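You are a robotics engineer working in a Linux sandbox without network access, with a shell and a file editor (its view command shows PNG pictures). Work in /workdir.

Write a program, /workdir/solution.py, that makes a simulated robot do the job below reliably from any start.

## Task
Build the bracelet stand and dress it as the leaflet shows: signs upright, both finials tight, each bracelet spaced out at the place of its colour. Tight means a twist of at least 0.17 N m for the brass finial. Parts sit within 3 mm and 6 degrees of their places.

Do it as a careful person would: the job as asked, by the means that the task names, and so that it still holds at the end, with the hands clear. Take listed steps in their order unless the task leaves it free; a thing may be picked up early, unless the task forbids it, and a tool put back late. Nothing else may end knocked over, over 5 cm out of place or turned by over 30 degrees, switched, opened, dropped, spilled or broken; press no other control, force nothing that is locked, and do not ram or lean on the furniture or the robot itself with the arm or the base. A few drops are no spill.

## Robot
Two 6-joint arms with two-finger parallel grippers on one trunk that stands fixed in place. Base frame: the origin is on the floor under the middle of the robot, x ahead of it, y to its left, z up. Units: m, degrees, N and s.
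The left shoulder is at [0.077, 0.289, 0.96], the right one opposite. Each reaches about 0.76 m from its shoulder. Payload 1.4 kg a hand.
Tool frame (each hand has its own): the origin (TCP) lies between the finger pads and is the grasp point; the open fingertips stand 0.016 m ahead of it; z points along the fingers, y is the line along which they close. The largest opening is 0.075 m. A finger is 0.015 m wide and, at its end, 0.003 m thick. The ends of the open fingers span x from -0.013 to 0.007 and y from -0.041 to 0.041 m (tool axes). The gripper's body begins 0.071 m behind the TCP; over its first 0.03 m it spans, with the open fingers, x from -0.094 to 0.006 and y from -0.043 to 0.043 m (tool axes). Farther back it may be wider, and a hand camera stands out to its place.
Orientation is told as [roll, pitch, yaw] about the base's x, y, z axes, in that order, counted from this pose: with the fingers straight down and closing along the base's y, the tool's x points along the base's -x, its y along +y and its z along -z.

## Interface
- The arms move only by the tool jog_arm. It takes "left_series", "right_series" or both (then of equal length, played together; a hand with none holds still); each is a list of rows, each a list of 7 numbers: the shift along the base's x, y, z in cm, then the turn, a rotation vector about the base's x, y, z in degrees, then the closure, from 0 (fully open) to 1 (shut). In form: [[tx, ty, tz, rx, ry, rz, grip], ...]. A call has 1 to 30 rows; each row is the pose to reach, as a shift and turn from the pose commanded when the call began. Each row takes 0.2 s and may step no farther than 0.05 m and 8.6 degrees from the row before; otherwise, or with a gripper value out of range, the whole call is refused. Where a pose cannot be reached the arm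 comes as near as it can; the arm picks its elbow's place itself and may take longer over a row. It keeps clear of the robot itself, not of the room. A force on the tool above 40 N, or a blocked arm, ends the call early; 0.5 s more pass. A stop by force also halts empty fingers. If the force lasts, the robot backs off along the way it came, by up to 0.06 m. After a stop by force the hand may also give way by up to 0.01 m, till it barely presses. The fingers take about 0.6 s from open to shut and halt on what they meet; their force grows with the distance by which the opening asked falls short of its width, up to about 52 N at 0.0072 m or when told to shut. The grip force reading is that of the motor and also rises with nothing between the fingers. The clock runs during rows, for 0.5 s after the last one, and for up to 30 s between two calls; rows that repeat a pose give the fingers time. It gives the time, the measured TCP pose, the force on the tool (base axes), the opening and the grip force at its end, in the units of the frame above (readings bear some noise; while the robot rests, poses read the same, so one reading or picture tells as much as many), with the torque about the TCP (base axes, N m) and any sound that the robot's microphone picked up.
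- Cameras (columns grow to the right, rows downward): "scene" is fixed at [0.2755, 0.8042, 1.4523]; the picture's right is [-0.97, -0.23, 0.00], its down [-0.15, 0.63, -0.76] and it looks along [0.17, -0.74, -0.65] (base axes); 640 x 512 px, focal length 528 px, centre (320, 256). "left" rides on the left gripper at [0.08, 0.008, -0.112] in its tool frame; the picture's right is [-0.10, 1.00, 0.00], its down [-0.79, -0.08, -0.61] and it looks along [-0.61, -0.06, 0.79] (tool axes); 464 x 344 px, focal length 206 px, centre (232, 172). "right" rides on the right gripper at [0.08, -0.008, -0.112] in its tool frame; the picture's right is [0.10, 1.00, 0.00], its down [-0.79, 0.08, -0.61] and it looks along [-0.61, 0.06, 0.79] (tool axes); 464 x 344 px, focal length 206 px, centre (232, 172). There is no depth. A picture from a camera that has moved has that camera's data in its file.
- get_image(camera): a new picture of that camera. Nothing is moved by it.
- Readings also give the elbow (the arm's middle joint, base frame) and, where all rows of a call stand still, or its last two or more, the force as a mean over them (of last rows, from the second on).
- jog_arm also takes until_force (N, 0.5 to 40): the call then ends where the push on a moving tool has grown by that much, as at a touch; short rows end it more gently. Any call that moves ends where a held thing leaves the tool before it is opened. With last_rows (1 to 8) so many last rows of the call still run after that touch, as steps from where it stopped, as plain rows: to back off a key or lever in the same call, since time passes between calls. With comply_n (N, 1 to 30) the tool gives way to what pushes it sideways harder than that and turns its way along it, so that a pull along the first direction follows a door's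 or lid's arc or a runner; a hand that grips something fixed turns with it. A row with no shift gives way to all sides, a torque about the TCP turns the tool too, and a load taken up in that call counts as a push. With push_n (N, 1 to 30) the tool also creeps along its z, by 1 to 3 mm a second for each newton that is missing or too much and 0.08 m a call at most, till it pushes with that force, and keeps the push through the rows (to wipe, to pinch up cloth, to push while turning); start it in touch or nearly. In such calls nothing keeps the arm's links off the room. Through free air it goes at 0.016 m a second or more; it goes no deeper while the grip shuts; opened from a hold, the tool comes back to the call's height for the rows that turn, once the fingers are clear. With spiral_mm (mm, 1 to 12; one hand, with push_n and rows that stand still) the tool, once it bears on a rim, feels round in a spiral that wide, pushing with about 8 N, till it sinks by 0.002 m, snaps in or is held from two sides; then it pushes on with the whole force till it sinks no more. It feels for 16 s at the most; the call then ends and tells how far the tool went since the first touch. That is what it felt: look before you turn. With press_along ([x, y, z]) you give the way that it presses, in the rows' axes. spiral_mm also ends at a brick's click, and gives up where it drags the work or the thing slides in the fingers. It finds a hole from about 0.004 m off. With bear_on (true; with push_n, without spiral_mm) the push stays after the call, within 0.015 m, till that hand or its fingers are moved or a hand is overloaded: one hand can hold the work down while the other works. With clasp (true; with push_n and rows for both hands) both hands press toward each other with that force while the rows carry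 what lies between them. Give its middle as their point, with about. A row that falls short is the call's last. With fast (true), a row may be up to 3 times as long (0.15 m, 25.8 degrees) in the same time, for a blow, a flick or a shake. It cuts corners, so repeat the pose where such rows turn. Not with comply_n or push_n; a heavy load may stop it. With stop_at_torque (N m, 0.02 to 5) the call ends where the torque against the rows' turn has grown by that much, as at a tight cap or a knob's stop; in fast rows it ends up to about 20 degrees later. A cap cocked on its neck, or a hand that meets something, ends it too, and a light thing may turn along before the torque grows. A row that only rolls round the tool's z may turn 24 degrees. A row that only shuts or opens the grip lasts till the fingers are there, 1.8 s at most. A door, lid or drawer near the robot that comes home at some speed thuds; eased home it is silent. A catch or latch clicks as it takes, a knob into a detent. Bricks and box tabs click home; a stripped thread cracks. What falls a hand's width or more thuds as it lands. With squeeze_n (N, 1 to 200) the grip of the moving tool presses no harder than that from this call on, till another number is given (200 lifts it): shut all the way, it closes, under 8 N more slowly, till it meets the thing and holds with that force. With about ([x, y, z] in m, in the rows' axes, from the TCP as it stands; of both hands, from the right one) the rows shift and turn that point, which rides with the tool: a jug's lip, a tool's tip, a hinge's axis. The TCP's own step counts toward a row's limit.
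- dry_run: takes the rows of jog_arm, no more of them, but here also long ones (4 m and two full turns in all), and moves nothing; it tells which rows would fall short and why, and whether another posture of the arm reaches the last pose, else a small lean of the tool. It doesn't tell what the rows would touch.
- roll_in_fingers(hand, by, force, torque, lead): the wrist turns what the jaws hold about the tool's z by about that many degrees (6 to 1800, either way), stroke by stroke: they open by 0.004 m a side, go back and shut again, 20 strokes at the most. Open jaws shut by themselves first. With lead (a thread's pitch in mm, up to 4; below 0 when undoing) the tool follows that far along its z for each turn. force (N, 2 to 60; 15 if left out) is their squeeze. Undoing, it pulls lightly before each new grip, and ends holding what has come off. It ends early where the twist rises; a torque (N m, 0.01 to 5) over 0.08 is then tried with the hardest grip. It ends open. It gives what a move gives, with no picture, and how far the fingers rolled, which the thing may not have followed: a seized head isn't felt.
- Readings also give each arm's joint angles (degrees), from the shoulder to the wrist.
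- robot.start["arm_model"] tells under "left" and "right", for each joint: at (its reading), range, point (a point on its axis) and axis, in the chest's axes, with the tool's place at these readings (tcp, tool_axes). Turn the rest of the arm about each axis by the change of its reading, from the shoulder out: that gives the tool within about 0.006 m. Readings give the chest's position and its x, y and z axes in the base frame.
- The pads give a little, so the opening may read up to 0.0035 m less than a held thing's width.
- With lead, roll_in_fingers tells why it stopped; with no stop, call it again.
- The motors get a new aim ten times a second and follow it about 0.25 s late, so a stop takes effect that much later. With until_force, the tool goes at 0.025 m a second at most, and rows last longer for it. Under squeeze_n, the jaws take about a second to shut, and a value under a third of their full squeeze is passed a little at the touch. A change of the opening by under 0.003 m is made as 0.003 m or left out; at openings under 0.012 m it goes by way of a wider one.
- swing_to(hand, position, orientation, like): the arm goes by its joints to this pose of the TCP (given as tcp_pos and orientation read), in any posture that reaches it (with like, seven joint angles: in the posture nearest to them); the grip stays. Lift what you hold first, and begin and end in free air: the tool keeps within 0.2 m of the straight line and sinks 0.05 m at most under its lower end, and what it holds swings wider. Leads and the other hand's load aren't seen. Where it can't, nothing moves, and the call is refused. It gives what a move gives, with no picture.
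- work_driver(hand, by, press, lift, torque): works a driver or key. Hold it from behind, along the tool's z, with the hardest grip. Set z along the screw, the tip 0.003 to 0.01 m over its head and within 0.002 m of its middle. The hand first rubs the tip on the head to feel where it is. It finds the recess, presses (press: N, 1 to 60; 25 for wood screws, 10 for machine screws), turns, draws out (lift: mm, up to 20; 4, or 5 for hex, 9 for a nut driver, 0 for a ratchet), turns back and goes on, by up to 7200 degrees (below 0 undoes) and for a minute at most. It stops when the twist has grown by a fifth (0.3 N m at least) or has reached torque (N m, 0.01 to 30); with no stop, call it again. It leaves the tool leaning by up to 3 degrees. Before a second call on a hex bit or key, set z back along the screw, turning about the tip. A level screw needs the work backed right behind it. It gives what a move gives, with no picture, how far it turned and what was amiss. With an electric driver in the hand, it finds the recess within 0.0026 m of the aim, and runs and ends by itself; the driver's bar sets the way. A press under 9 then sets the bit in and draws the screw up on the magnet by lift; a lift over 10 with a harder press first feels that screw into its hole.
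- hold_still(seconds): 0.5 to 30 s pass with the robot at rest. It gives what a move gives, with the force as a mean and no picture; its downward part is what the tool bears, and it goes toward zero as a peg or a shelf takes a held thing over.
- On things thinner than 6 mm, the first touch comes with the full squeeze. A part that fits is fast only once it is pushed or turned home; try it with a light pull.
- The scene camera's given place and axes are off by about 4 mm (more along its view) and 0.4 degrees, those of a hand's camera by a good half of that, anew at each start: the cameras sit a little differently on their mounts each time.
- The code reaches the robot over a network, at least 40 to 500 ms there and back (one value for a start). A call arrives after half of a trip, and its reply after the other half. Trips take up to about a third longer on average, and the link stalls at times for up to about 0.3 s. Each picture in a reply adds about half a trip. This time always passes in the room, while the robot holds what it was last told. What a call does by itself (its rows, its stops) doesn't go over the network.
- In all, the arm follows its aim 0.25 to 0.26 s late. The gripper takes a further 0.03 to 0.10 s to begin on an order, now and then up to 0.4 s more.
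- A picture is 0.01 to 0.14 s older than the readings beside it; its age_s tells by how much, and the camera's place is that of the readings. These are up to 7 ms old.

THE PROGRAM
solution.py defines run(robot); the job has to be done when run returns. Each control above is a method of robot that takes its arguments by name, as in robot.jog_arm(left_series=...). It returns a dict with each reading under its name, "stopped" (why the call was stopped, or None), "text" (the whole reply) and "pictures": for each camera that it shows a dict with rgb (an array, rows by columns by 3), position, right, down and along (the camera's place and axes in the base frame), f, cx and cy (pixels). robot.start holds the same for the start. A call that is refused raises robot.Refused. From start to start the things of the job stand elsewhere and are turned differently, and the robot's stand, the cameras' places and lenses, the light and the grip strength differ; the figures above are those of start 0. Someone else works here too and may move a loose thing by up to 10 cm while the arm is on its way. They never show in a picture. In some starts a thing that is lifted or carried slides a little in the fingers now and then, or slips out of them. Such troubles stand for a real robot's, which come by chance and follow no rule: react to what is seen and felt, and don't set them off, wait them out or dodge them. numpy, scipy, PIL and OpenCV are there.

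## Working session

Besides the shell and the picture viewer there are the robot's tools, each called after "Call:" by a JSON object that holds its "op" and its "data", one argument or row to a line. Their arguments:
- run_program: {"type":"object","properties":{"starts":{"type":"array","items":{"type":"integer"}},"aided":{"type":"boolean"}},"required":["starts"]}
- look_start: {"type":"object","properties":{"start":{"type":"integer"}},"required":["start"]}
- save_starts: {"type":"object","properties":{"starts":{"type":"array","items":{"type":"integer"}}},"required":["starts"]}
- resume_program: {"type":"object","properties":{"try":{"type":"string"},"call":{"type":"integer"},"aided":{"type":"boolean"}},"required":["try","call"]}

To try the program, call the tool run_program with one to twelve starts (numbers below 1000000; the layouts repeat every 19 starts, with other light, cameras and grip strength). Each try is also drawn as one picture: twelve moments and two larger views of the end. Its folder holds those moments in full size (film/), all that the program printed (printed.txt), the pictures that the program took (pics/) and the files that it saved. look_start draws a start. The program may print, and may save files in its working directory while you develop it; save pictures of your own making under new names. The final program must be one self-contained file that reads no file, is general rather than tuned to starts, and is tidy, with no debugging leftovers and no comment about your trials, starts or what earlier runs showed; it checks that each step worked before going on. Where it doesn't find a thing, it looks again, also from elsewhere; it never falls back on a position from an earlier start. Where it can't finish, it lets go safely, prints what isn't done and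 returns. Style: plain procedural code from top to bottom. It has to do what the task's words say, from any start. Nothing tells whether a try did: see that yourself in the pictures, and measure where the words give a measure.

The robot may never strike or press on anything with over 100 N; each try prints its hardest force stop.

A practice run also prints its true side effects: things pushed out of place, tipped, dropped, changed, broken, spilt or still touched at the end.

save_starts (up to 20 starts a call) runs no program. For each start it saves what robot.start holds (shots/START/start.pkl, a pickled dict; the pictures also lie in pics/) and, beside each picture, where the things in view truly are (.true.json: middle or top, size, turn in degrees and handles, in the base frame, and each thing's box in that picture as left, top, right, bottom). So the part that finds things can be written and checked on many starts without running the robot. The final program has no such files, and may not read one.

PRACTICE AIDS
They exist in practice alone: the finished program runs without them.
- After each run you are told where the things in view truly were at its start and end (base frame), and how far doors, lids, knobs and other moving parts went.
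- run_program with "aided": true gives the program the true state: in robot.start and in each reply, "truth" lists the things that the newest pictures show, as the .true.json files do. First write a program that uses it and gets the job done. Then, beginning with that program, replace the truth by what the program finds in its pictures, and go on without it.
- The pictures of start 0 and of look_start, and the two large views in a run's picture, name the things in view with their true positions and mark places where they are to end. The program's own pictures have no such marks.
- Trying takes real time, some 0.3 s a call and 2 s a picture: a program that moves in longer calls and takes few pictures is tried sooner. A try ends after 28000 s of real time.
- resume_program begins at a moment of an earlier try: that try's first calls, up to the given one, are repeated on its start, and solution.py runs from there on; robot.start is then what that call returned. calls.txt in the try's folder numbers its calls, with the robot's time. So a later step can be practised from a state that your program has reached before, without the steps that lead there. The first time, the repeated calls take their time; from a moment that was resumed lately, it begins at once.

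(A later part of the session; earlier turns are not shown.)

```bash
cd /workdir/dev; cat src/p7_look.py src/p8_plan.py
```

```text
# ---------------------------------------------------------------- looking round

# Tool poses of the left hand (mirrored for the right) from which the whole table is seen: x, y, z, heading, tilt, lean.
SURVEY = [(0.25, 0.52, 1.0, 0, 2, 0), (0.25, 0.28, 1.0, 0, 2, 0), (0.25, 0.05, 1.0, 0, 4, 0), (0.42, 0.07, 1.03, 0, 22, 0),
          (0.42, 0.32, 1.03, 0, 15, 0), (0.42, 0.55, 1.03, 0, 20, 0), (0.56, 0.42, 1.04, -15, 38, 0), (0.52, 0.2, 1.03, -75, 25, -20),
          (0.4, 0.2, 1.03, -90, 25, -10), (0.3, 0.15, 1.03, -50, 20, 0), (0.36, 0.0, 1.03, 20, 25, 20), (0.3, 0.12, 1.06, 0, 35, 0),
          (0.45, 0.3, 1.03, 70, 10, 20)]
# For each kind that is searched for: the merit that a find needs, and the names of its things.
STOCK = {"leaflet": (0.1, ["leaflet"]), "bar": (0.4, ["bar 1", "bar 2"]), "tall post": (0.35, ["tall post"]),
         "red sign": (0.4, ["red sign"]), "tray": (0.3, ["tray 1", "tray 2"]), "collar": (0.45, ["collar 1", "collar 2"]),
         "finial": (0.5, ["finial 1", "finial 2"]), "bracelet": (0.42, [f"bracelet {k}" for k in range(8)])}
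REST_POSE = (0.17, 0.52, 1.05, 55, 10, 0)
OUTLOOKS = np.array([downward(heading, tilt, lean) for heading in range(-135, 136, 15) for tilt in range(-15, 61, 15) for lean in (-25, 0, 25)])


def posture(hand, x, y, z, heading, tilt, lean):
    s = SIDE[hand]
    return inverse(hand, moved(downward(s * heading, tilt, s * lean), [x, s * y, z]))


def make_way(robot, hand):
    """Send the other arm to its resting place."""
    rest = posture(OTHER[hand], *REST_POSE)
    if np.abs(ARMS[OTHER[hand]]["q"] - rest).max() > 5:
        travel(robot, OTHER[hand], rest)


def covers(*without):
    return [(thing["kind"], thing["pose"]) for name, thing in THINGS.items()
            if name not in without and thing["state"] not in ("held", "guessed")]


def look_at(robot, hand, point, distance, earlier=(), without=()):
    """A view of a point from about that far, from another side than the earlier views; None if there is no such place."""
    camera = camera_on(hand)
    sight = put(camera, [[0, -0.35 * distance, 0.94 * distance]])
    tools = moved(OUTLOOKS, point - put(OUTLOOKS, sight)[:, 0])
    q, eyes = joints_for(hand, tools), (tools @ camera)[:, :3, 3]
    sides = unit(eyes - point)
    cost = strain(q) + np.abs(q - ARMS[hand]["q"]).max(1) / 120 + 2 * (sides[:, 2] - 0.85) ** 2
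    for view in earlier:
        cost = cost + 3 * np.exp(-((sides - unit(view["eye"][:3, 3] - point)) ** 2).sum(1) / 0.25)
    unseen = [name for name, thing in THINGS.items() if name in without or thing["state"] == "guessed"]
    for k in np.argsort(cost)[:min(120, np.isfinite(cost).sum())]:
        line = np.linspace(eyes[k], point + 0.05 * sides[k], 20)
        if load_room(hand, q[k]) > 0.025 and room_round(line, 0.0, unseen) > 0.008:
            make_way(robot, hand)
            travel(robot, hand, q[k])
            picture = snap(robot, hand)
            return view_of(picture, eye_of(picture), covers(*without))
    return None


def circle(robot, hand, point, distance, count, without=()):
    """Views of a point from several sides."""
    views = []
    for _ in range(count):
        views += filter(None, [look_at(robot, hand, point, distance, views, without)])
    return views


def nearer_hand(point):
    return "left" if point[1] > 0 else "right"


def survey(robot, hand):
    """Picture the table from high up with one hand and learn its arm's errors. Gives the pictures and the base's pose."""
    make_way(robot, hand)
    grip(robot, hand, FULL_OPEN)
    pictures = []
    for place in SURVEY[::5]:
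        travel(robot, hand, posture(hand, *place))
        pictures.append(snap(robot, hand))
    fit_mount(hand, pictures)
    grip(robot, hand, 0.0)
    for place in SURVEY[::-1]:
        travel(robot, hand, posture(hand, *place))
        pictures.append(snap(robot, hand))
    base = rough_errors(hand, pictures)
    if base is not None:
        pictures += [view["picture"] for view in circle(robot, hand, base[:3, 3], 0.41, 4)]
        base = first_calibration(hand, pictures)
    if base is None:
        raise RuntimeError(f"the {hand} camera didn't show the base clearly")
    return pictures, base


def enter(name, kind, T, views, rest="upright", state="loose"):
    THINGS[name] = {"kind": kind, "pose": T, "rest": rest, "state": state, "tried": []}
    for view in views:
        cover(view, kind, T)


def missing(kind):
    return [name for name in STOCK[kind][1] if name not in THINGS]


def accept(kind, found, views, extra=0.0):
    """Enter the clearest of these finds as things that were missing. Tells whether there were any."""
    before = missing(kind)
    for merit, rest, T in sorted(found, key=lambda entry: -entry[0]):
        if missing(kind) and merit >= STOCK[kind][0] + extra and is_vacant(kind, T):
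            enter(missing(kind)[0], kind, T, views, rest)
    return missing(kind) != before


def gather(kind, views):
    if missing(kind):
        accept(kind, find(kind, views, ["upright"]), views)


def gather_bracelets(views):
    """Bracelets lie or stand on the table, or stand in the pockets of the trays."""
    if missing("bracelet"):
        accept("bracelet", find("bracelet", views, ["upright", "lying"], 12), views, 0.1)
    gather("tray", views)
    pockets = [THINGS[name]["pose"] @ shift(x=x / 1000, z=0.03) for name in STOCK["tray"][1] if name in THINGS for x in POCKET_X]
    while missing("bracelet") and pockets:
        found = try_poses("bracelet", "upright", np.array(pockets), np.zeros(len(pockets)), views, len(pockets))
        if not accept("bracelet", found, views):
            break


def gather_signs(views):
    """The red sign is the easiest to see; the others stand in the rack's other slots."""
    gather("red sign", views)
    if "red sign" in THINGS and "rack" not in THINGS:
        red = THINGS["red sign"]["pose"]
        red = THINGS["red sign"]["pose"] = red @ spin(z=180 * (red[0, 0] < 0))
        slots = [red @ shift(x=0.04 * k) for k in range(-2, 3)]
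        fits = {kind: [settle_on(kind, T, best_views(views, T), [1.5, 1.5, 0.5, 0, 0, 1]) for T in slots] for kind in ("cream sign", "black sign")}
        orders = [(i, j) for i in range(5) for j in range(5) if len({i, j, 2}) == 3 and np.ptp([i, j, 2]) == 2]
        i, j = max(orders, key=lambda order: fits["cream sign"][order[0]][1] + fits["black sign"][order[1]][1])
        enter("cream sign", "cream sign", fits["cream sign"][i][0], views)
        enter("black sign", "black sign", fits["black sign"][j][0], views)
        enter("rack", "rack", slots[(i + j + 2) // 3] @ shift(z=-0.022), views, state="fixed")


def gather_posts(views):
    """The tall post is the easier to see; the short one stands next to it in the holder."""
    gather("tall post", views)
    if "tall post" in THINGS and "holder" not in THINGS:
        tall = THINGS["tall post"]["pose"]
        poses = np.array([tall @ spin(z=yaw) @ shift(y=0.06) for yaw in range(0, 360, 3)])
        T = poses[np.argmax(sum(likeness("short post", poses, best_views(views, tall @ shift(z=0.06), 12))))]
        THINGS["tall post"]["pose"] = T @ shift(y=-0.06)
        enter("short post", "short post", T, views)
        enter("holder", "holder", T @ shift(y=-0.03, z=0.009), views, state="fixed")


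def gather_tall(views):
    gather("leaflet", views)
    gather("bar", views)
    gather_posts(views)
    if "leaflet" in THINGS and "holder" in THINGS:
        THINGS["unknown"]["kind"] = "low clutter"


def take_stock(views):
    """Find in the views all that isn't known yet. Gives the names of what is still missing."""
    gather_tall(views)
    gather_signs(views)
    gather_bracelets(views)
    gather("collar", views)
    gather("finial", views)
    for kind, rest in (("bracelet", "lying"), ("finial", "upright"), ("collar", "upright"), ("bracelet", "upright")):
        if missing(kind):
            spots = odd_spots(views)[:60 // len(yaws_for(kind, rest)) + 6]
            accept(kind, [entry for spot in spots for entry in search(kind, views, [rest], spot, 0.045)], views, 0.05)
    gather("tray", views)
    return [name for kind in STOCK for name in missing(kind)]


def start_afresh(pictures, base):
    """Forget all but the table and the base. Gives the pictures' views."""
    for name in list(THINGS)[1:]:
        del THINGS[name]
    THINGS["unknown"] = {"kind": "high clutter", "pose": shift(z=TABLE_Z), "state": "guessed"}
    views = [view_of(picture, eye_of(picture), covers()) for picture in pictures]
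    if views:
        find_table(chart(views, (0.1, -0.8), (1.0, 0.8)))
        enter("base", "base", base, views)
    return views


def name_bracelets(views):
    """Give each bracelet the name of its colour."""
    rings = [THINGS.pop(name) for name in STOCK["bracelet"][1]]
    shares = [hues_of(ring["pose"], views) for ring in rings]
    for k, colour in zip(*linear_sum_assignment([list(share.values()) for share in shares], maximize=True)):
        THINGS[list(shares[k])[colour] + " bracelet"] = rings[k]


def look_round(robot):
    """Learn the arms' errors and where everything is: first from high up, then from nearer."""
    start_afresh([], None)
    (left, seen_left), (right, seen_right) = survey(robot, "left"), survey(robot, "right")
    pictures, base = left + right, blend(seen_left, seen_right, [0.5])[0]
    for hand, seen in zip(SIDE, (seen_left, seen_right)):
        ARMS[hand]["errors"][1, :2] += 1000 * (base - seen)[:2, 3]
    if (base := calibrate(pictures, base, (("base", 7), ("base", 4)))) is not None:
        gather_tall(start_afresh(pictures, base))
        for hand in ("right", "left"):
            spots = [[TABLE[0, 0] + x, SIDE[hand] * y, TABLE_Z] for x, y in ((0.1, 0.2), (0.1, 0.33), (0.1, 0.46), (0.36, 0.45), (0.42, 0.27))]
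            views = circle(robot, hand, base[:3, 3], 0.23, 6, ["base"]) + [look_at(robot, hand, np.array(spot), 0.27) for spot in spots]
            pictures += [view["picture"] for view in views if view]
        base = calibrate(pictures, base)
    if base is None:
        raise RuntimeError("the pictures don't agree on where the base is")
    views, visited = start_afresh(pictures, base), [np.zeros(3)]
    for _ in range(4):
        if not (unseen := take_stock(views)):
            del THINGS["unknown"]
            name_bracelets(views)
            for thing in THINGS.values():
                if thing["kind"] in HANDLING:
                    set_down(thing)
            return
        for spot in [spot for spot in odd_spots(views) if np.linalg.norm(spot - visited, axis=1).min() > 0.04][:3]:
            visited.append(spot)
            views += circle(robot, nearer_hand(spot), spot, 0.24, 3)
    raise RuntimeError("not found: " + ", ".join(unseen))


# ---------------------------------------------------------------- choosing grasps

PAD = np.array([[-0.002, 0, 0.007]])
UP = np.array([0.0, 0.0, 1.0])
TILTS = range(-30, 51, 10)


def pinches(frame, x, low, tilts, width, cost=0.0):
    """Grasps from above in a frame of the thing, with the pads at x and the fingertips down to that height (mm)."""
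    grasps = []
    for tilt in tilts:
        tool = downward(0, tilt)
        place = [x / 1000 - put(tool, PAD)[0, 0], 0, low / 1000 - put(tool, FINGER_POINTS[:24, :3])[:, 2].min()]
        grasps.append((frame @ moved(tool, place), width / 1000, cost + 0.3 * (tilt / 50) ** 2))
    return grasps


def turns(axis, step):
    return pose(rot(np.arange(0, 360, step)[:, None] * AXES[axis]))


SIGN_GRASPS = pinches(spin(), 0, 11, TILTS, 54) + pinches(spin(z=180), 0, 11, TILTS, 54)
# For each kind: the grasps (tool pose on the thing, width, cost) by which it is fitted, those by which it is only shifted,
# the turns that leave it alike, and the squeeze (N).
HANDLING = {
    **{sign: (SIGN_GRASPS, [], turns(2, 360), 200) for sign in SLOT_Y},
    **{post: (pinches(spin(), 0, SHAFT[post] - 18, TILTS, 20), [], turns(2, 90), 200) for post in SHAFT},
    "collar": (pinches(spin(), 0, -3.3, TILTS, 40) + pinches(spin(), -12, -3.3, (45, 50), 40), [], turns(2, 90), 200),
    "bar": (pinches(spin(), 0, -6, TILTS, 46),
            [grasp for roll in (-40, -20, 0, 20, 40) for x in (-70, -34, 34, 70)
             for grasp in pinches(spin(x=roll), x, -10, (0, 25, 45), 44, abs(x) / 30)], turns(2, 180), 200),
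    "finial": (pinches(spin(), 0, -9, TILTS, 24), [], turns(2, 15), 200),
    "bracelet": (pinches(spin(), 0, -8, TILTS, 65) + pinches(spin(y=90), 0, -8.3, (-35, -30, 0, 20, 35, 45, 50), 65),
                 [grasp for yaw in (90, -90) for grasp in pinches(shift(z=0.0305) @ spin(z=yaw), 0, -7, (-20, 0, 20), 19.5, 1)]
                 + [grasp for y in (-0.031, 0.031) for grasp in pinches(shift(y=y) @ spin(y=90), 0, -4, (-30, -15, 0, 20, 40), 3, 1)],
                 np.vstack([turns(0, 15), spin(z=180) @ turns(0, 15)]), 20),
}
HOLDERS = ["rack", "holder", "tray 1", "tray 2"]
LIFT = 0.04 * UP


def grasps_of(name, fitting=False):
    """The grasps of a thing by (hand, number); all, or only those by which it is fitted. Those that were tried cost more."""
    grasps = sum(HANDLING[THINGS[name]["kind"]][:2 - fitting], [])
    return {(hand, g): (hold, width, price + THINGS[name]["tried"].count((hand, g)) / 2)
            for hand in SIDE for g, (hold, width, price) in enumerate(grasps)}


def line(poses, step, count):
    """For each pose, poses along a straight way that begins there."""
    return moved(poses[..., None, :, :], np.linspace(0, 1, count)[:, None] * np.asarray(step)[..., None, :])


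def stations(name, P, grasps, out=LIFT, spare=0.02, close=HOLDERS):
    """Those of the grasps by which a thing can be held at a pose and moved free by the shift out, and with which the hand
    can come or go with the fingers open by the spare width. Gives for each its cost, the thing's pose,
    the empty hand's shift and the grasp."""
    thing, alike, best = THINGS[name], HANDLING[THINGS[name]["kind"]][2], {}
    close, count = [name, "table", *close], int(np.linalg.norm(out) / 0.02) + 2
    THINGS[name] = {**thing, "pose": P, "state": "loose"}
    for (hand, g), (hold, width, price) in grasps.items():
        poses, opening = P @ alike, min(width + spare, FULL_OPEN)
        poses = poses[np.isfinite(strain(joints_for(hand, poses @ hold))) & ((poses @ hold)[:, 2, 2] < -0.2)]
        if len(poses):
            poses = poses[arm_room(hand, joints_for(hand, poses @ hold), opening, (), close) > 0.003]
        if not len(poses):
            continue
        T = poses @ hold
        backs = 0.07 * np.stack([-T[:, :3, 2], unit(UP - T[:, :3, 2]), np.broadcast_to(UP, (len(T), 3))], 1)
        carried, empty = joints_for(hand, line(T, out, count)), joints_for(hand, line(T[:, None], backs, 5))
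        costs = strain(carried).max(-1)[:, None] + 0.3 * strain(empty).max(-1) + price
        k, b = np.unravel_index(np.argsort(costs, None)[:min(12, np.isfinite(costs).sum())], costs.shape)
        room = np.minimum(arm_room(hand, carried[k], width, [name], close).min(-1), arm_room(hand, empty[k, b], opening, (), close).min(-1))
        totals = costs[k, b] + np.maximum(0.02 - room, 0) * 60
        if (room > 0.003).any():
            pick = np.argmin(np.where(room > 0.003, totals, np.inf))
            best[hand, g] = (totals[pick], poses[k[pick]], backs[k[pick], b[pick]], (hold, width, price))
    THINGS[name] = thing
    return best


def stations_later(name, P, grasps, rows):
    """The same once the whole stand is built where these plan rows end."""
    base = THINGS["base"]
    THINGS["base"] = {**base, "kind": "stand", "pose": on_plan(rows[-1])}
    found = stations(name, P, grasps)
    THINGS["base"] = base
    return found


def cheapest(first, second):
    """The (hand, grasp) that serves best at two stations, and its cost."""
    return min([(key, first[key][0] + second[key][0]) for key in first if key in second], key=lambda entry: entry[1], default=(None, np.inf))


def usable(found):
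    return {key: station[3] for key, station in found.items()}


def free_spots(name, keep_clear):
    """Poses on the table with much room round a thing, within easy reach and off the plan rows that the base will pass."""
    kind, spots = THINGS[name]["kind"], []
    x, y = np.meshgrid(np.arange(TABLE[0, 0] + 0.03, 0.6, 0.025), np.arange(-0.6, 0.61, 0.025))
    places = np.c_[x.ravel(), y.ravel(), np.full(x.size, TABLE_Z)]
    reach = np.hypot(places[:, 0] - shoulder("left")[0], np.abs(places[:, 1]) - shoulder("left")[1])
    for rest in {"bracelet": ["upright", "lying"], **dict.fromkeys([*SHAFT, *SLOT_Y], ["lying"])}.get(kind, ["upright"]):
        rolls = (kind, rest) == ("bracelet", "upright")
        for yaw in np.arange(0, RESTS[kind][rest][1], 22.5):
            poses = moved(spin(z=yaw) @ RESTS[kind][rest][0], places - 0.0025 * rolls * UP)
            points = put(poses, SHAPES[kind]["edges"][:40, :3])
            room = np.minimum(room_round(points, 0.0, [name, "table"]), sweep_room(keep_clear, points.reshape(-1, 3)).reshape(len(poses), -1).min(1))
            costs = 100 * (0.04 - room) + 12 * np.abs(reach - 0.36) + 2 * np.linalg.norm(places - THINGS[name]["pose"][:3, 3], axis=1) + rolls
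            free = (room > 0.012) & on_table(points, 0.02 + 0.04 * rolls).all(1) & (reach > 0.22)
            spots += zip(costs[free], [rest] * free.sum(), poses[free])
    return [spot[1:] for spot in sorted(spots, key=lambda spot: spot[0])]


def plan_parking(name, picks, wanted, keep_clear):
    """A spot where a thing can be put with one of the grasps that pick it up, and be taken with one of the wanted ones.
    Gives the (hand, grasp), the station at that spot and the way it then lies, or None."""
    plans, tried = [], []
    for rest, P in free_spots(name, keep_clear):
        if len(plans) < 4 and len(tried) < 150 and not any(gap(P, other)[0] < 0.06 and gap(P, other)[1] < 10 for other in tried):
            tried.append(P)
            if (takes := stations_later(name, P, usable(wanted), keep_clear)) and (puts := stations(name, P, usable(picks))):
                key, cost = cheapest(picks, puts)
                plans.append((cost + cheapest(takes, wanted)[1] + len(plans) / 4, key, puts[key], rest))
    return min(plans, key=lambda plan: plan[0])[1:] if plans else None


# ---------------------------------------------------------------- the stand as the leaflet shows it

SOCKET_DEPTH, SLOT_DEPTH = 22, 22
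SAG = 0.0073 * UP
POSTS = list(SOCKET_X)
# Bracelets in the leaflet's order: the post whose bar they hang on, and how far to the left of it (mm).
BRACELETS = {"yellow": ("short post", -45), "teal": ("short post", 45), "purple": ("short post", -90), "orange": ("short post", 90),
             "white": ("tall post", -45), "red": ("tall post", 45), "blue": ("tall post", -90), "green": ("tall post", 90)}


def leaflet_steps():
    """The leaflet's steps, one for each part: the kind or name that is fitted, the kind that takes it, its pose on the base,
    how deep it goes in or on, and the shift (in the base's axes) that takes it well off."""
    top = {post: SHAFT[post] - SOCKET_DEPTH for post in POSTS}
    rows = [(sign, "base", [SLOT_X, SLOT_Y[sign], 27 - SLOT_DEPTH], 0, SLOT_DEPTH, 12 * UP) for sign in ("black sign", "red sign", "cream sign")]
    rows += [(post, "base", [SOCKET_X[post], 0, -SOCKET_DEPTH], 0, SOCKET_DEPTH, 12 * UP) for post in POSTS[::-1]]
    rows += [("collar", post, [SOCKET_X[post], 0, 4.5], 0, top[post], (TENON + STUD + 10) * UP) for post in POSTS[::-1]]
    rows += [("bar", post, [SOCKET_X[post], 0, top[post] + HUB / 2], 90, TENON, (STUD + 10) * UP) for post in POSTS]
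    rows += [("finial", "bar", [SOCKET_X[post], 0, top[post] + HUB + 11], 0, TENON + STUD - HUB, 10 * UP) for post in POSTS]
    rows += [(colour + " bracelet", "bar", [SOCKET_X[post], y, top[post] + HUB / 2], 90, 0, (np.sign(y) * 150 - y) * AXES[1])
             for colour, (post, y) in BRACELETS.items()]
    posts = lambda mate, x: None if mate == "base" else POSTS[list(SOCKET_X.values()).index(x)]
    return [{"part": part, "family": part.split()[-1], "mate": mate, "post": posts(mate, place[0]), "place": moved(spin(z=yaw), np.array(place) / 1000),
             "depth": depth / 1000, "out": (depth * UP + clear) / 1000, "by": None, "tries": 0} for part, mate, place, yaw, depth, clear in rows]
```

```bash
cd /workdir/dev; cat src/p9_carry.py src/pa_base.py
```

```text
# ---------------------------------------------------------------- picking up and carrying

DOWNWARD = np.array([0.0, 0, -1, 0, 0, 0])


def holding():
    return next((hand for hand, arm in ARMS.items() if arm["held"]), None)


def held_pose(hand):
    return tool_of(hand) @ ARMS[hand]["hold"]


def carry(robot, hand, P, pace=0.012):
    glide(robot, hand, P @ inv(ARMS[hand]["hold"]), pace)


def press(robot, hand, poses, wrenches, point=(0, 0, 0)):
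    """Lead the held thing through poses while a point of it bears with these forces and torques."""
    postures = joints_for(hand, poses @ inv(ARMS[hand]["hold"]))
    if not np.isfinite(postures).all():
        raise RuntimeError(f"out of the {hand} arm's reach")
    follow(robot, hand, postures, np.array([bearing(hand, q, wrench, put(P, [point])[0]) for q, wrench, P in zip(postures, wrenches, poses)]))


def relax(robot, hand):
    """Stop pressing."""
    q = ARMS[hand]["q"]
    play(robot, hand, np.linspace(ARMS[hand]["aim"], q + lead(hand, q, 0), 4)[1:])


def sink(robot, hand, P, force):
    """Lead the held thing straight down to a pose and press it there. Gives how high (m) above that it stays."""
    start = held_pose(hand)
    parts = np.r_[eased(gap(start, P)[0], 0, 0.006), 1, 1]
    press(robot, hand, blend(start, P, parts), force * np.clip(3 * parts - 2, 0.3, 1)[:, None] * DOWNWARD)
    dbg("sunk", off(held_pose(hand), P))
    return (held_pose(hand) - P)[2, 3]


def glance(robot, hand, *without):
    """A view from where the hand is, in which what it holds covers its part."""
    picture, arm = snap(robot, hand), ARMS[hand]
    load = [(THINGS[arm["held"]]["kind"], held_pose(hand))] if arm["held"] and arm["held"] not in without else []
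    return view_of(picture, eye_of(picture), covers(*without) + load)


def see_hold(hand, picture):
    """Check how the held thing sits in the fingers, and note it if it has slid. Tells whether it has."""
    arm, view = ARMS[hand], view_of(picture, camera_on(hand))
    kind = THINGS[arm["held"]]["kind"]
    seen, merit = track(kind, arm["hold"], [view], [2, 0.3, 2, 0.4, 3, 1], pose(p=PAD[0]))
    before = closeness(kind, arm["hold"], [view])
    dbg("hold", off(seen, arm["hold"]), merit, before, arm["width"])
    if merit > before + 0.15:
        arm["hold"] = seen
    return False


def take(robot, name, key, station, out=LIFT):
    """Pick a thing up. Tells whether that worked; if not, the thing counts as lost."""
    hand, (_, P, back, (G, width, _)) = key[0], station
    thing, arm, opening = THINGS[name], ARMS[hand], min(width + 0.02, FULL_OPEN)
    thing["tried"].append(key)
    dbg("take", name, hand, P[:3, 3], "tool z", (P @ G)[:3, 2])
    make_way(robot, hand)
    grip(robot, hand, opening)
    travel(robot, hand, joints_for(hand, moved(P @ G, back)))
    for part in (0.4, 0.0):
        seen, merit = track(thing["kind"], P, [glance(robot, hand, name)], [2.5, 2.5, 0.7, 0.3, 0.3, 3])
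        dbg("seen", off(seen, P), merit)
        if merit < 0.3:
            break
        P = seen
        glide(robot, hand, moved(P @ G, part * back - 0.0015 * UP))
    else:
        dbg("at", err(hand, P @ G))
        grip(robot, hand, 0.0, HANDLING[thing["kind"]][3])
        dbg("width", arm["width"], width)
        if abs(arm["width"] - width) < min(0.004, 0.6 * width):
            hold = pose(inv(G)[:3, :3], np.where([1, 0, 1], (inv(tool_of(hand)) @ P)[:3, 3], inv(G)[:3, 3]))
            arm["held"], arm["hold"], arm["grasp"], thing["state"] = name, hold, station[3], "held"
            glide(robot, hand, moved(tool_of(hand), out))
            see_hold(hand, snap(robot, hand))
            return True
        grip(robot, hand, opening)
    glide(robot, hand, moved(P @ G, back))
    thing["state"] = "guessed"
    return False


def let_go(robot, hand, P, back, spare, state):
    """Open the fingers on a thing that is at this pose, and draw them back."""
    arm = ARMS[hand]
    relax(robot, hand)
    THINGS[arm["held"]].update(pose=P, state=state)
    arm["held"] = None
    grip(robot, hand, arm["width"] + spare)
    glide(robot, hand, moved(tool_of(hand), back))


def hook_for(name, way):
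    """Where (on the table) shut fingertips go to push a thing this way: into it if it lies open, else behind it."""
    thing = THINGS[name]
    behind = -(put(thing["pose"], SHAPES[thing["kind"]]["edges"][:, :3]) - thing["pose"][:3, 3]) @ way
    ahead = {("collar", "upright"): -0.003, ("bracelet", "lying"): 0.012}.get((thing["kind"], thing["rest"]), -behind.max() - 0.014)
    return np.r_[thing["pose"][:2, 3], TABLE_Z] + ahead * way


def plan_rake(name, keep_clear):
    """The hand and the tool's way, down, along and up, by which a thing is pushed to where it can be picked up."""
    thing, plans = THINGS[name], []
    tools = np.array([downward(heading, tilt) @ spin(z=roll) for heading in range(-120, 121, 15)
                      for tilt in (-30, -15, 0, 15, 30, 45, 52, 58) for roll in (-105, -90, -45, 0, 45, 90, 105)])
    tips = put(tools, np.vstack([FINGER_POINTS[:6, :3], FINGER_POINTS[:6, :3] * [1, -1, 1]]))
    tools = moved(tools, np.c_[-tips.mean(1)[:, :2], 0.002 - tips[..., 2].min(1)])
    for step in [length * way for length in (0.08, 0.13) for way in turns(2, 15)[:, :3, 0]]:
        poses = line(thing["pose"], step, 8)
        points = put(poses, SHAPES[thing["kind"]]["edges"][:60, :3])
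        room = room_round(points, 0.0, [name, "table"])
        if room.min() < min(room[0] - 0.002, 0.006) or not on_table(points[-1], 0.01).all() or sweep_room(keep_clear, points[-1]).min() < 0.01:
            continue
        if not (picks := stations_later(name, poses[-1], grasps_of(name), keep_clear)):
            continue
        ways = moved(tools[:, None], hook_for(name, unit(step)) + np.array([LIFT, LIFT / 2, 0 * step, step / 2, step, step + LIFT]))
        for hand in SIDE:
            q = joints_for(hand, ways)
            costs = strain(q).max(1)
            for k in np.argsort(costs)[:min(60, np.isfinite(costs).sum())]:
                if (room := arm_room(hand, q[k], 0.0, [name], ["table"]).min()) > 0.004 and arm_room(hand, q[k, 2], 0.0) > -0.004:
                    cost = costs[k] + 60 * max(0.015 - room, 0) + min(pick[0] for pick in picks.values())
                    plans.append((cost, hand, ways[k], poses[-1]))
                    break
    if not plans:
        raise RuntimeError("the " + name + " is out of reach")
    return min(plans, key=lambda plan: plan[0])[1:]


def rake(robot, name, keep_clear):
    """Push a thing that no grasp can take to a better place, where it is then looked for."""
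    hand, tools, P = plan_rake(name, keep_clear)
    thing = THINGS[name]
    dbg("rake", name, hand, thing["pose"][:2, 3], P[:2, 3], tools[0][:3, 2])
    make_way(robot, hand)
    grip(robot, hand, 0.0)
    travel(robot, hand, joints_for(hand, tools[0]))
    seen, merit = track(thing["kind"], thing["pose"], [glance(robot, hand, name)], [2.5, 2.5, 0.7, 0.3, 0.3, 3])
    dbg("seen", off(seen, thing["pose"]), merit)
    if merit > 0.3:
        for T, lower in zip(tools[[1, 2, 4, 5]], (0, 0.002, 0.001, 0)):
            glide(robot, hand, moved(T, (seen - thing["pose"])[:3, 3] - lower * UP), 0.006)
            dbg("raking", err(hand, T))
        thing["pose"] = P
    thing["state"] = "guessed"


def park(robot, name, wanted, keep_clear):
    """Put a thing elsewhere on the table, so that one of the wanted grasps can take it."""
    holder = holding()
    picks = {(holder, 0): (0, None, None, ARMS[holder]["grasp"])} if holder else stations(name, THINGS[name]["pose"], grasps_of(name))
    if not picks:
        return rake(robot, name, keep_clear)
    if not (plan := plan_parking(name, picks, wanted, keep_clear)):
        raise RuntimeError("no spot to put the " + name)
    (hand, g), (_, P, back, _), rest = plan
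    dbg("park", name, hand, g, rest, P[:2, 3])
    if holder or take(robot, name, (hand, g), picks[hand, g]):
        travel(robot, hand, joints_for(hand, moved(P, LIFT) @ inv(ARMS[hand]["hold"])))
        carry(robot, hand, moved(P, -0.003 * UP), 0.006)
        dbg("down", off(held_pose(hand), P))
        THINGS[name]["rest"] = rest
        let_go(robot, hand, moved(P, (held_pose(hand) - P)[:3, 3] * [1, 1, 0]), back, 0.02, "loose")
        set_down(THINGS[name])


def find_again(robot, name):
    """Look for a thing that isn't where it was: round that place first, then all over the table."""
    thing = THINGS[name]
    kind, centre = thing["kind"], np.r_[thing["pose"][:2, 3], TABLE_Z]
    views = circle(robot, nearer_hand(centre), centre, 0.3, 3)
    for everywhere in (False, True):
        for hand in SIDE if everywhere else ():
            make_way(robot, hand)
            for place in SURVEY:
                if load_room(hand, posture(hand, *place)) > 0.02:
                    travel(robot, hand, posture(hand, *place))
                    views.append(glance(robot, hand))
        found = find(kind, views, RESTS[kind]) if everywhere else search(kind, views, RESTS[kind], centre, 0.13)
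        for merit, rest, T in sorted(found, key=lambda entry: -entry[0])[:3]:
            dbg("candidate", name, merit, rest, T[:3, 3])
            if merit > 0.25:
                near = circle(robot, nearer_hand(T[:3, 3]), T[:3, 3], 0.22, 2)
                T, merit = settle_on(kind, T, near + best_views(views, T, 2), [3, 3, 0, 0, 0, 3])
                dbg("   closer", merit, T[:3, 3])
                if merit > 0.42:
                    thing.update(pose=T, rest=rest, state="loose")
                    return set_down(thing)
    raise RuntimeError("the " + name + " is nowhere to be seen")


def has_lost(hand):
    width = ARMS[hand]["grasp"][1]
    return ARMS[hand]["width"] < max(width - 0.005, 0.4 * width)


def recover(robot, searching=True):
    """Note a thing that has left the fingers, let go of what is gripped but not carried, and look for all that is lost."""
    for hand, arm in ARMS.items():
        if arm["held"] == "base":
            let_go(robot, hand, on_plan(plan_of(held_pose(hand))), LIFT, 0.014, "guessed")
        elif arm["held"] and has_lost(hand):
            dbg("LOST", arm["held"], held_pose(hand)[:3, 3])
            THINGS[arm["held"]].update(pose=held_pose(hand), state="guessed")
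            arm["held"] = None
        elif not arm["held"] and arm["grip"] == 1 and arm["width"] > 0.005:
            grip(robot, hand, arm["width"] + 0.016)
    for name in [name for name, thing in THINGS.items() if thing["state"] == "guessed" and searching]:
        find_again(robot, name)


# ---------------------------------------------------------------- sliding the base to face the robot

BASE_HALF = np.array([0.104, 0.102])
# The base is held by the wall between a socket and its rear or front face.
BASE_GRASPS = [grasp for x, width in ((90.25, 27.5), (-72.25, 63.5)) for yaw in (90, -90)
               for grasp in pinches(shift(x=x / 1000) @ spin(z=yaw), 0, -7, (-30, -15, 0, 15, 30), width)]
BASE_DRAG, BASE_GYRATION = 12.5, 0.066


def on_plan(rows):
    """Poses of the base for rows of x, y and yaw."""
    rows = np.asarray(rows, float)
    return pose(rot(rows[..., 2:] * UP), rows * [1, 1, 0] + (TABLE_Z + 0.028) * UP)


def plan_of(T):
    return np.r_[T[:2, 3], yaw_of(T)]


def slide_rows(corners, step):
    """Rows of x, y and yaw that pass through these corners, about a step apart."""
    legs = [np.linspace(a, b, int(np.linalg.norm((b - a) * [1, 1, 0.002]) / step) + 2)[1:] for a, b in zip(corners, corners[1:])]
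    return np.vstack([corners[0], *legs])


def sweep_room(rows, points):
    """The least distance of each point from the base on its way."""
    over = np.abs(put(inv(on_plan(rows)), points)[..., :2]) - BASE_HALF
    return (np.linalg.norm(np.maximum(over, 0), axis=-1) + np.minimum(over.max(-1), 0)).min(0)


def plan_slide():
    """A way for the base to a place near the robot, facing it: a shift, a turn and a shift.
    Gives its rows and the parts that lie in that way."""
    start = plan_of(THINGS["base"]["pose"])
    names = [name for name in THINGS if name not in ("base", "trunk")]
    outlines = [put(THINGS[name]["pose"], SHAPES[THINGS[name]["kind"]]["edges"][:, :3]) for name in names]
    outlines = [points[np.argsort(points[:, 2] > TABLE_Z + 0.05, kind="stable")[:80]] for points in outlines]
    firsts, points = np.cumsum([0] + [len(points) for points in outlines[:-1]]), np.vstack(outlines)
    kinds = np.array([THINGS[name]["kind"] for name in names])
    movable = np.isin(kinds, ["bar", "collar", "finial", "bracelet"])
    asked = np.minimum(np.minimum.reduceat(sweep_room([start], points), firsts) - 0.002, 0.012)
    lack = lambda rows: np.maximum(asked - np.minimum.reduceat(sweep_room(rows, points), firsts), 0)
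    price = lambda rows: np.where(movable, lack(rows) > 0.004, lack(rows) * np.where(kinds == "tray", 150, 400)).sum() + 0.01 * len(rows)
    goals = [np.array([x, y, 0]) for x in np.arange(max(TABLE[0, 0] + 0.112, 0.35), 0.43, 0.01) for y in np.arange(-0.06, 0.061, 0.01)]
    goal = min(goals, key=lambda goal: price([goal]) + 40 * max(goal[0] - 0.37, 0) + 300 * goal[1] ** 2 + np.hypot(*(goal - start)[:2]))
    pivots = [start[:2]] + [goal[:2] + [x, y] for x in np.arange(0, 0.15, 0.015) for y in np.arange(-0.06, 0.08, 0.015)]
    ways = [[start, np.r_[pivot, start[2]], np.r_[pivot, 0], goal] for pivot in pivots] if abs(start[2]) > 15 else [[start, goal]]
    rows = slide_rows(min(ways, key=lambda corners: price(slide_rows(corners, 0.025))), 0.005)
    dbg("slide", start, goal, {n: round(1000 * v) for n, v in zip(names, lack(rows)) if v > 0})
    return rows, [name for name, hit in zip(names, movable & (lack(rows) > 0.004)) if hit]


def best_stroke(rows):
    """The hand and grasp that take the base farthest along these rows, and for how many rows."""
    strokes = []
    for hand in SIDE:
        for grasp in BASE_GRASPS:
            tools = on_plan(rows) @ grasp[0]
            q, above = joints_for(hand, tools), joints_for(hand, moved(tools, LIFT))
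            costs = np.maximum(strain(q), strain(above))
            count = np.argmin(np.r_[costs < 1.5, False])
            count = np.argmin(np.r_[arm_room(hand, q[:count], grasp[1] + 0.016, ["base"]) > 0.008, False])
            if count > 1:
                strokes.append((count - 15 * (costs[:count].mean() + grasp[2]), hand, grasp, count))
    if not strokes:
        raise RuntimeError("no hold on the base")
    return max(strokes, key=lambda stroke: stroke[0])[1:]


def drag_wrenches(rows):
    """The force and torque that keep the base sliding along these rows."""
    twists = unit(np.gradient(rows, axis=0) * [1, 1, np.radians(BASE_GYRATION)]) * BASE_DRAG
    return twists @ np.array([[1, 0, 0, 0, 0, 0], [0, 1, 0, 0, 0, 0], [0, 0, 0, 0, 0, BASE_GYRATION]])


def see_base(robot, hand):
    """Fit the base anew from where the hand is; if it isn't there, it counts as lost."""
    T, merit = track("base", THINGS["base"]["pose"], [glance(robot, hand, "base")], [4, 4, 1, 0.3, 0.3, 2])
    dbg("base", (plan_of(T) - plan_of(THINGS["base"]["pose"])) * [1000, 1000, 1], round(merit, 2))
    if merit < 0.35:
        THINGS["base"]["state"] = "guessed"
        raise RuntimeError("it isn't where it was")
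    THINGS["base"]["pose"] = on_plan(plan_of(T))
    return T


def stroke_base(robot, rows):
    """Take the base by a wall and slide it along as many of these rows as one hand can."""
    hand, (G, width, _), count = best_stroke(rows)
    arm, base = ARMS[hand], THINGS["base"]
    make_way(robot, hand)
    grip(robot, hand, width + 0.016)
    travel(robot, hand, joints_for(hand, moved(base["pose"] @ G, LIFT)))
    B = see_base(robot, hand)
    glide(robot, hand, moved(B @ G, 0.012 * UP))
    glide(robot, hand, moved(B @ G, -0.002 * UP), 0.006)
    dbg("at", err(hand, B @ G), hand, width, count, len(rows))
    grip(robot, hand, 0.0)
    dbg("width", arm["width"], width)
    if abs(arm["width"] - width) > 0.004:
        raise RuntimeError("its wall isn't between the fingers")
    arm["held"], arm["hold"], base["state"] = "base", inv(tool_of(hand)) @ B, "held"
    path = rows[:count] + (plan_of(B) - rows[0]) * [1, 1, 0] * np.linspace(1, 0, count)[:, None]
    level = B @ inv(on_plan(plan_of(B)))
    for part in np.array_split(np.arange(count), count // 12 + 1):
        press(robot, hand, level @ on_plan(path[part]), drag_wrenches(path)[part] + 2 * DOWNWARD)
        dbg("lag", off(held_pose(hand), level @ on_plan(path[part[-1]])))
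    let_go(robot, hand, on_plan(plan_of(held_pose(hand))), LIFT, 0.014, "loose")
    see_base(robot, hand)


def put_aside(robot, name, rows):
    park(robot, name, {key: (0, None, None, grasp) for key, grasp in grasps_of(name, True).items()}, rows)


def clear_round(robot):
    """Move away the parts that no hand could get at once the stand is built."""
    rows = [plan_of(THINGS["base"]["pose"])]
    for name in [name for name, thing in THINGS.items() if thing["kind"] in ("bracelet", "finial", "collar", "bar")]:
        for _ in range(3):
            try:
                recover(robot)
                P = THINGS[name]["pose"]
                if holding():
                    put_aside(robot, ARMS[holding()]["held"], rows)
                elif sweep_room(rows, P[None, :3, 3]) < 0.15 and not stations_later(name, P, grasps_of(name), rows):
                    put_aside(robot, name, rows)
                else:
                    break
            except (RuntimeError, robot.Refused) as trouble:
                print(f"{name}: {trouble}")


def face_base(robot):
    """Bring the base near and turn its front to the robot, after clearing its way."""
    for _ in range(20):
        dbg("MARK", "face")
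        try:
            recover(robot)
            rows, in_the_way = plan_slide()
            if len(rows) < 5 and not holding():
                return
            for name in [ARMS[holding()]["held"]] if holding() else in_the_way:
                put_aside(robot, name, rows[::-4][::-1])
            if not holding() and all(thing["state"] != "guessed" for thing in THINGS.values()):
                stroke_base(robot, rows)
        except (RuntimeError, robot.Refused) as trouble:
            print(f"base: {trouble}")
    raise RuntimeError("the base didn't slide into place")
```

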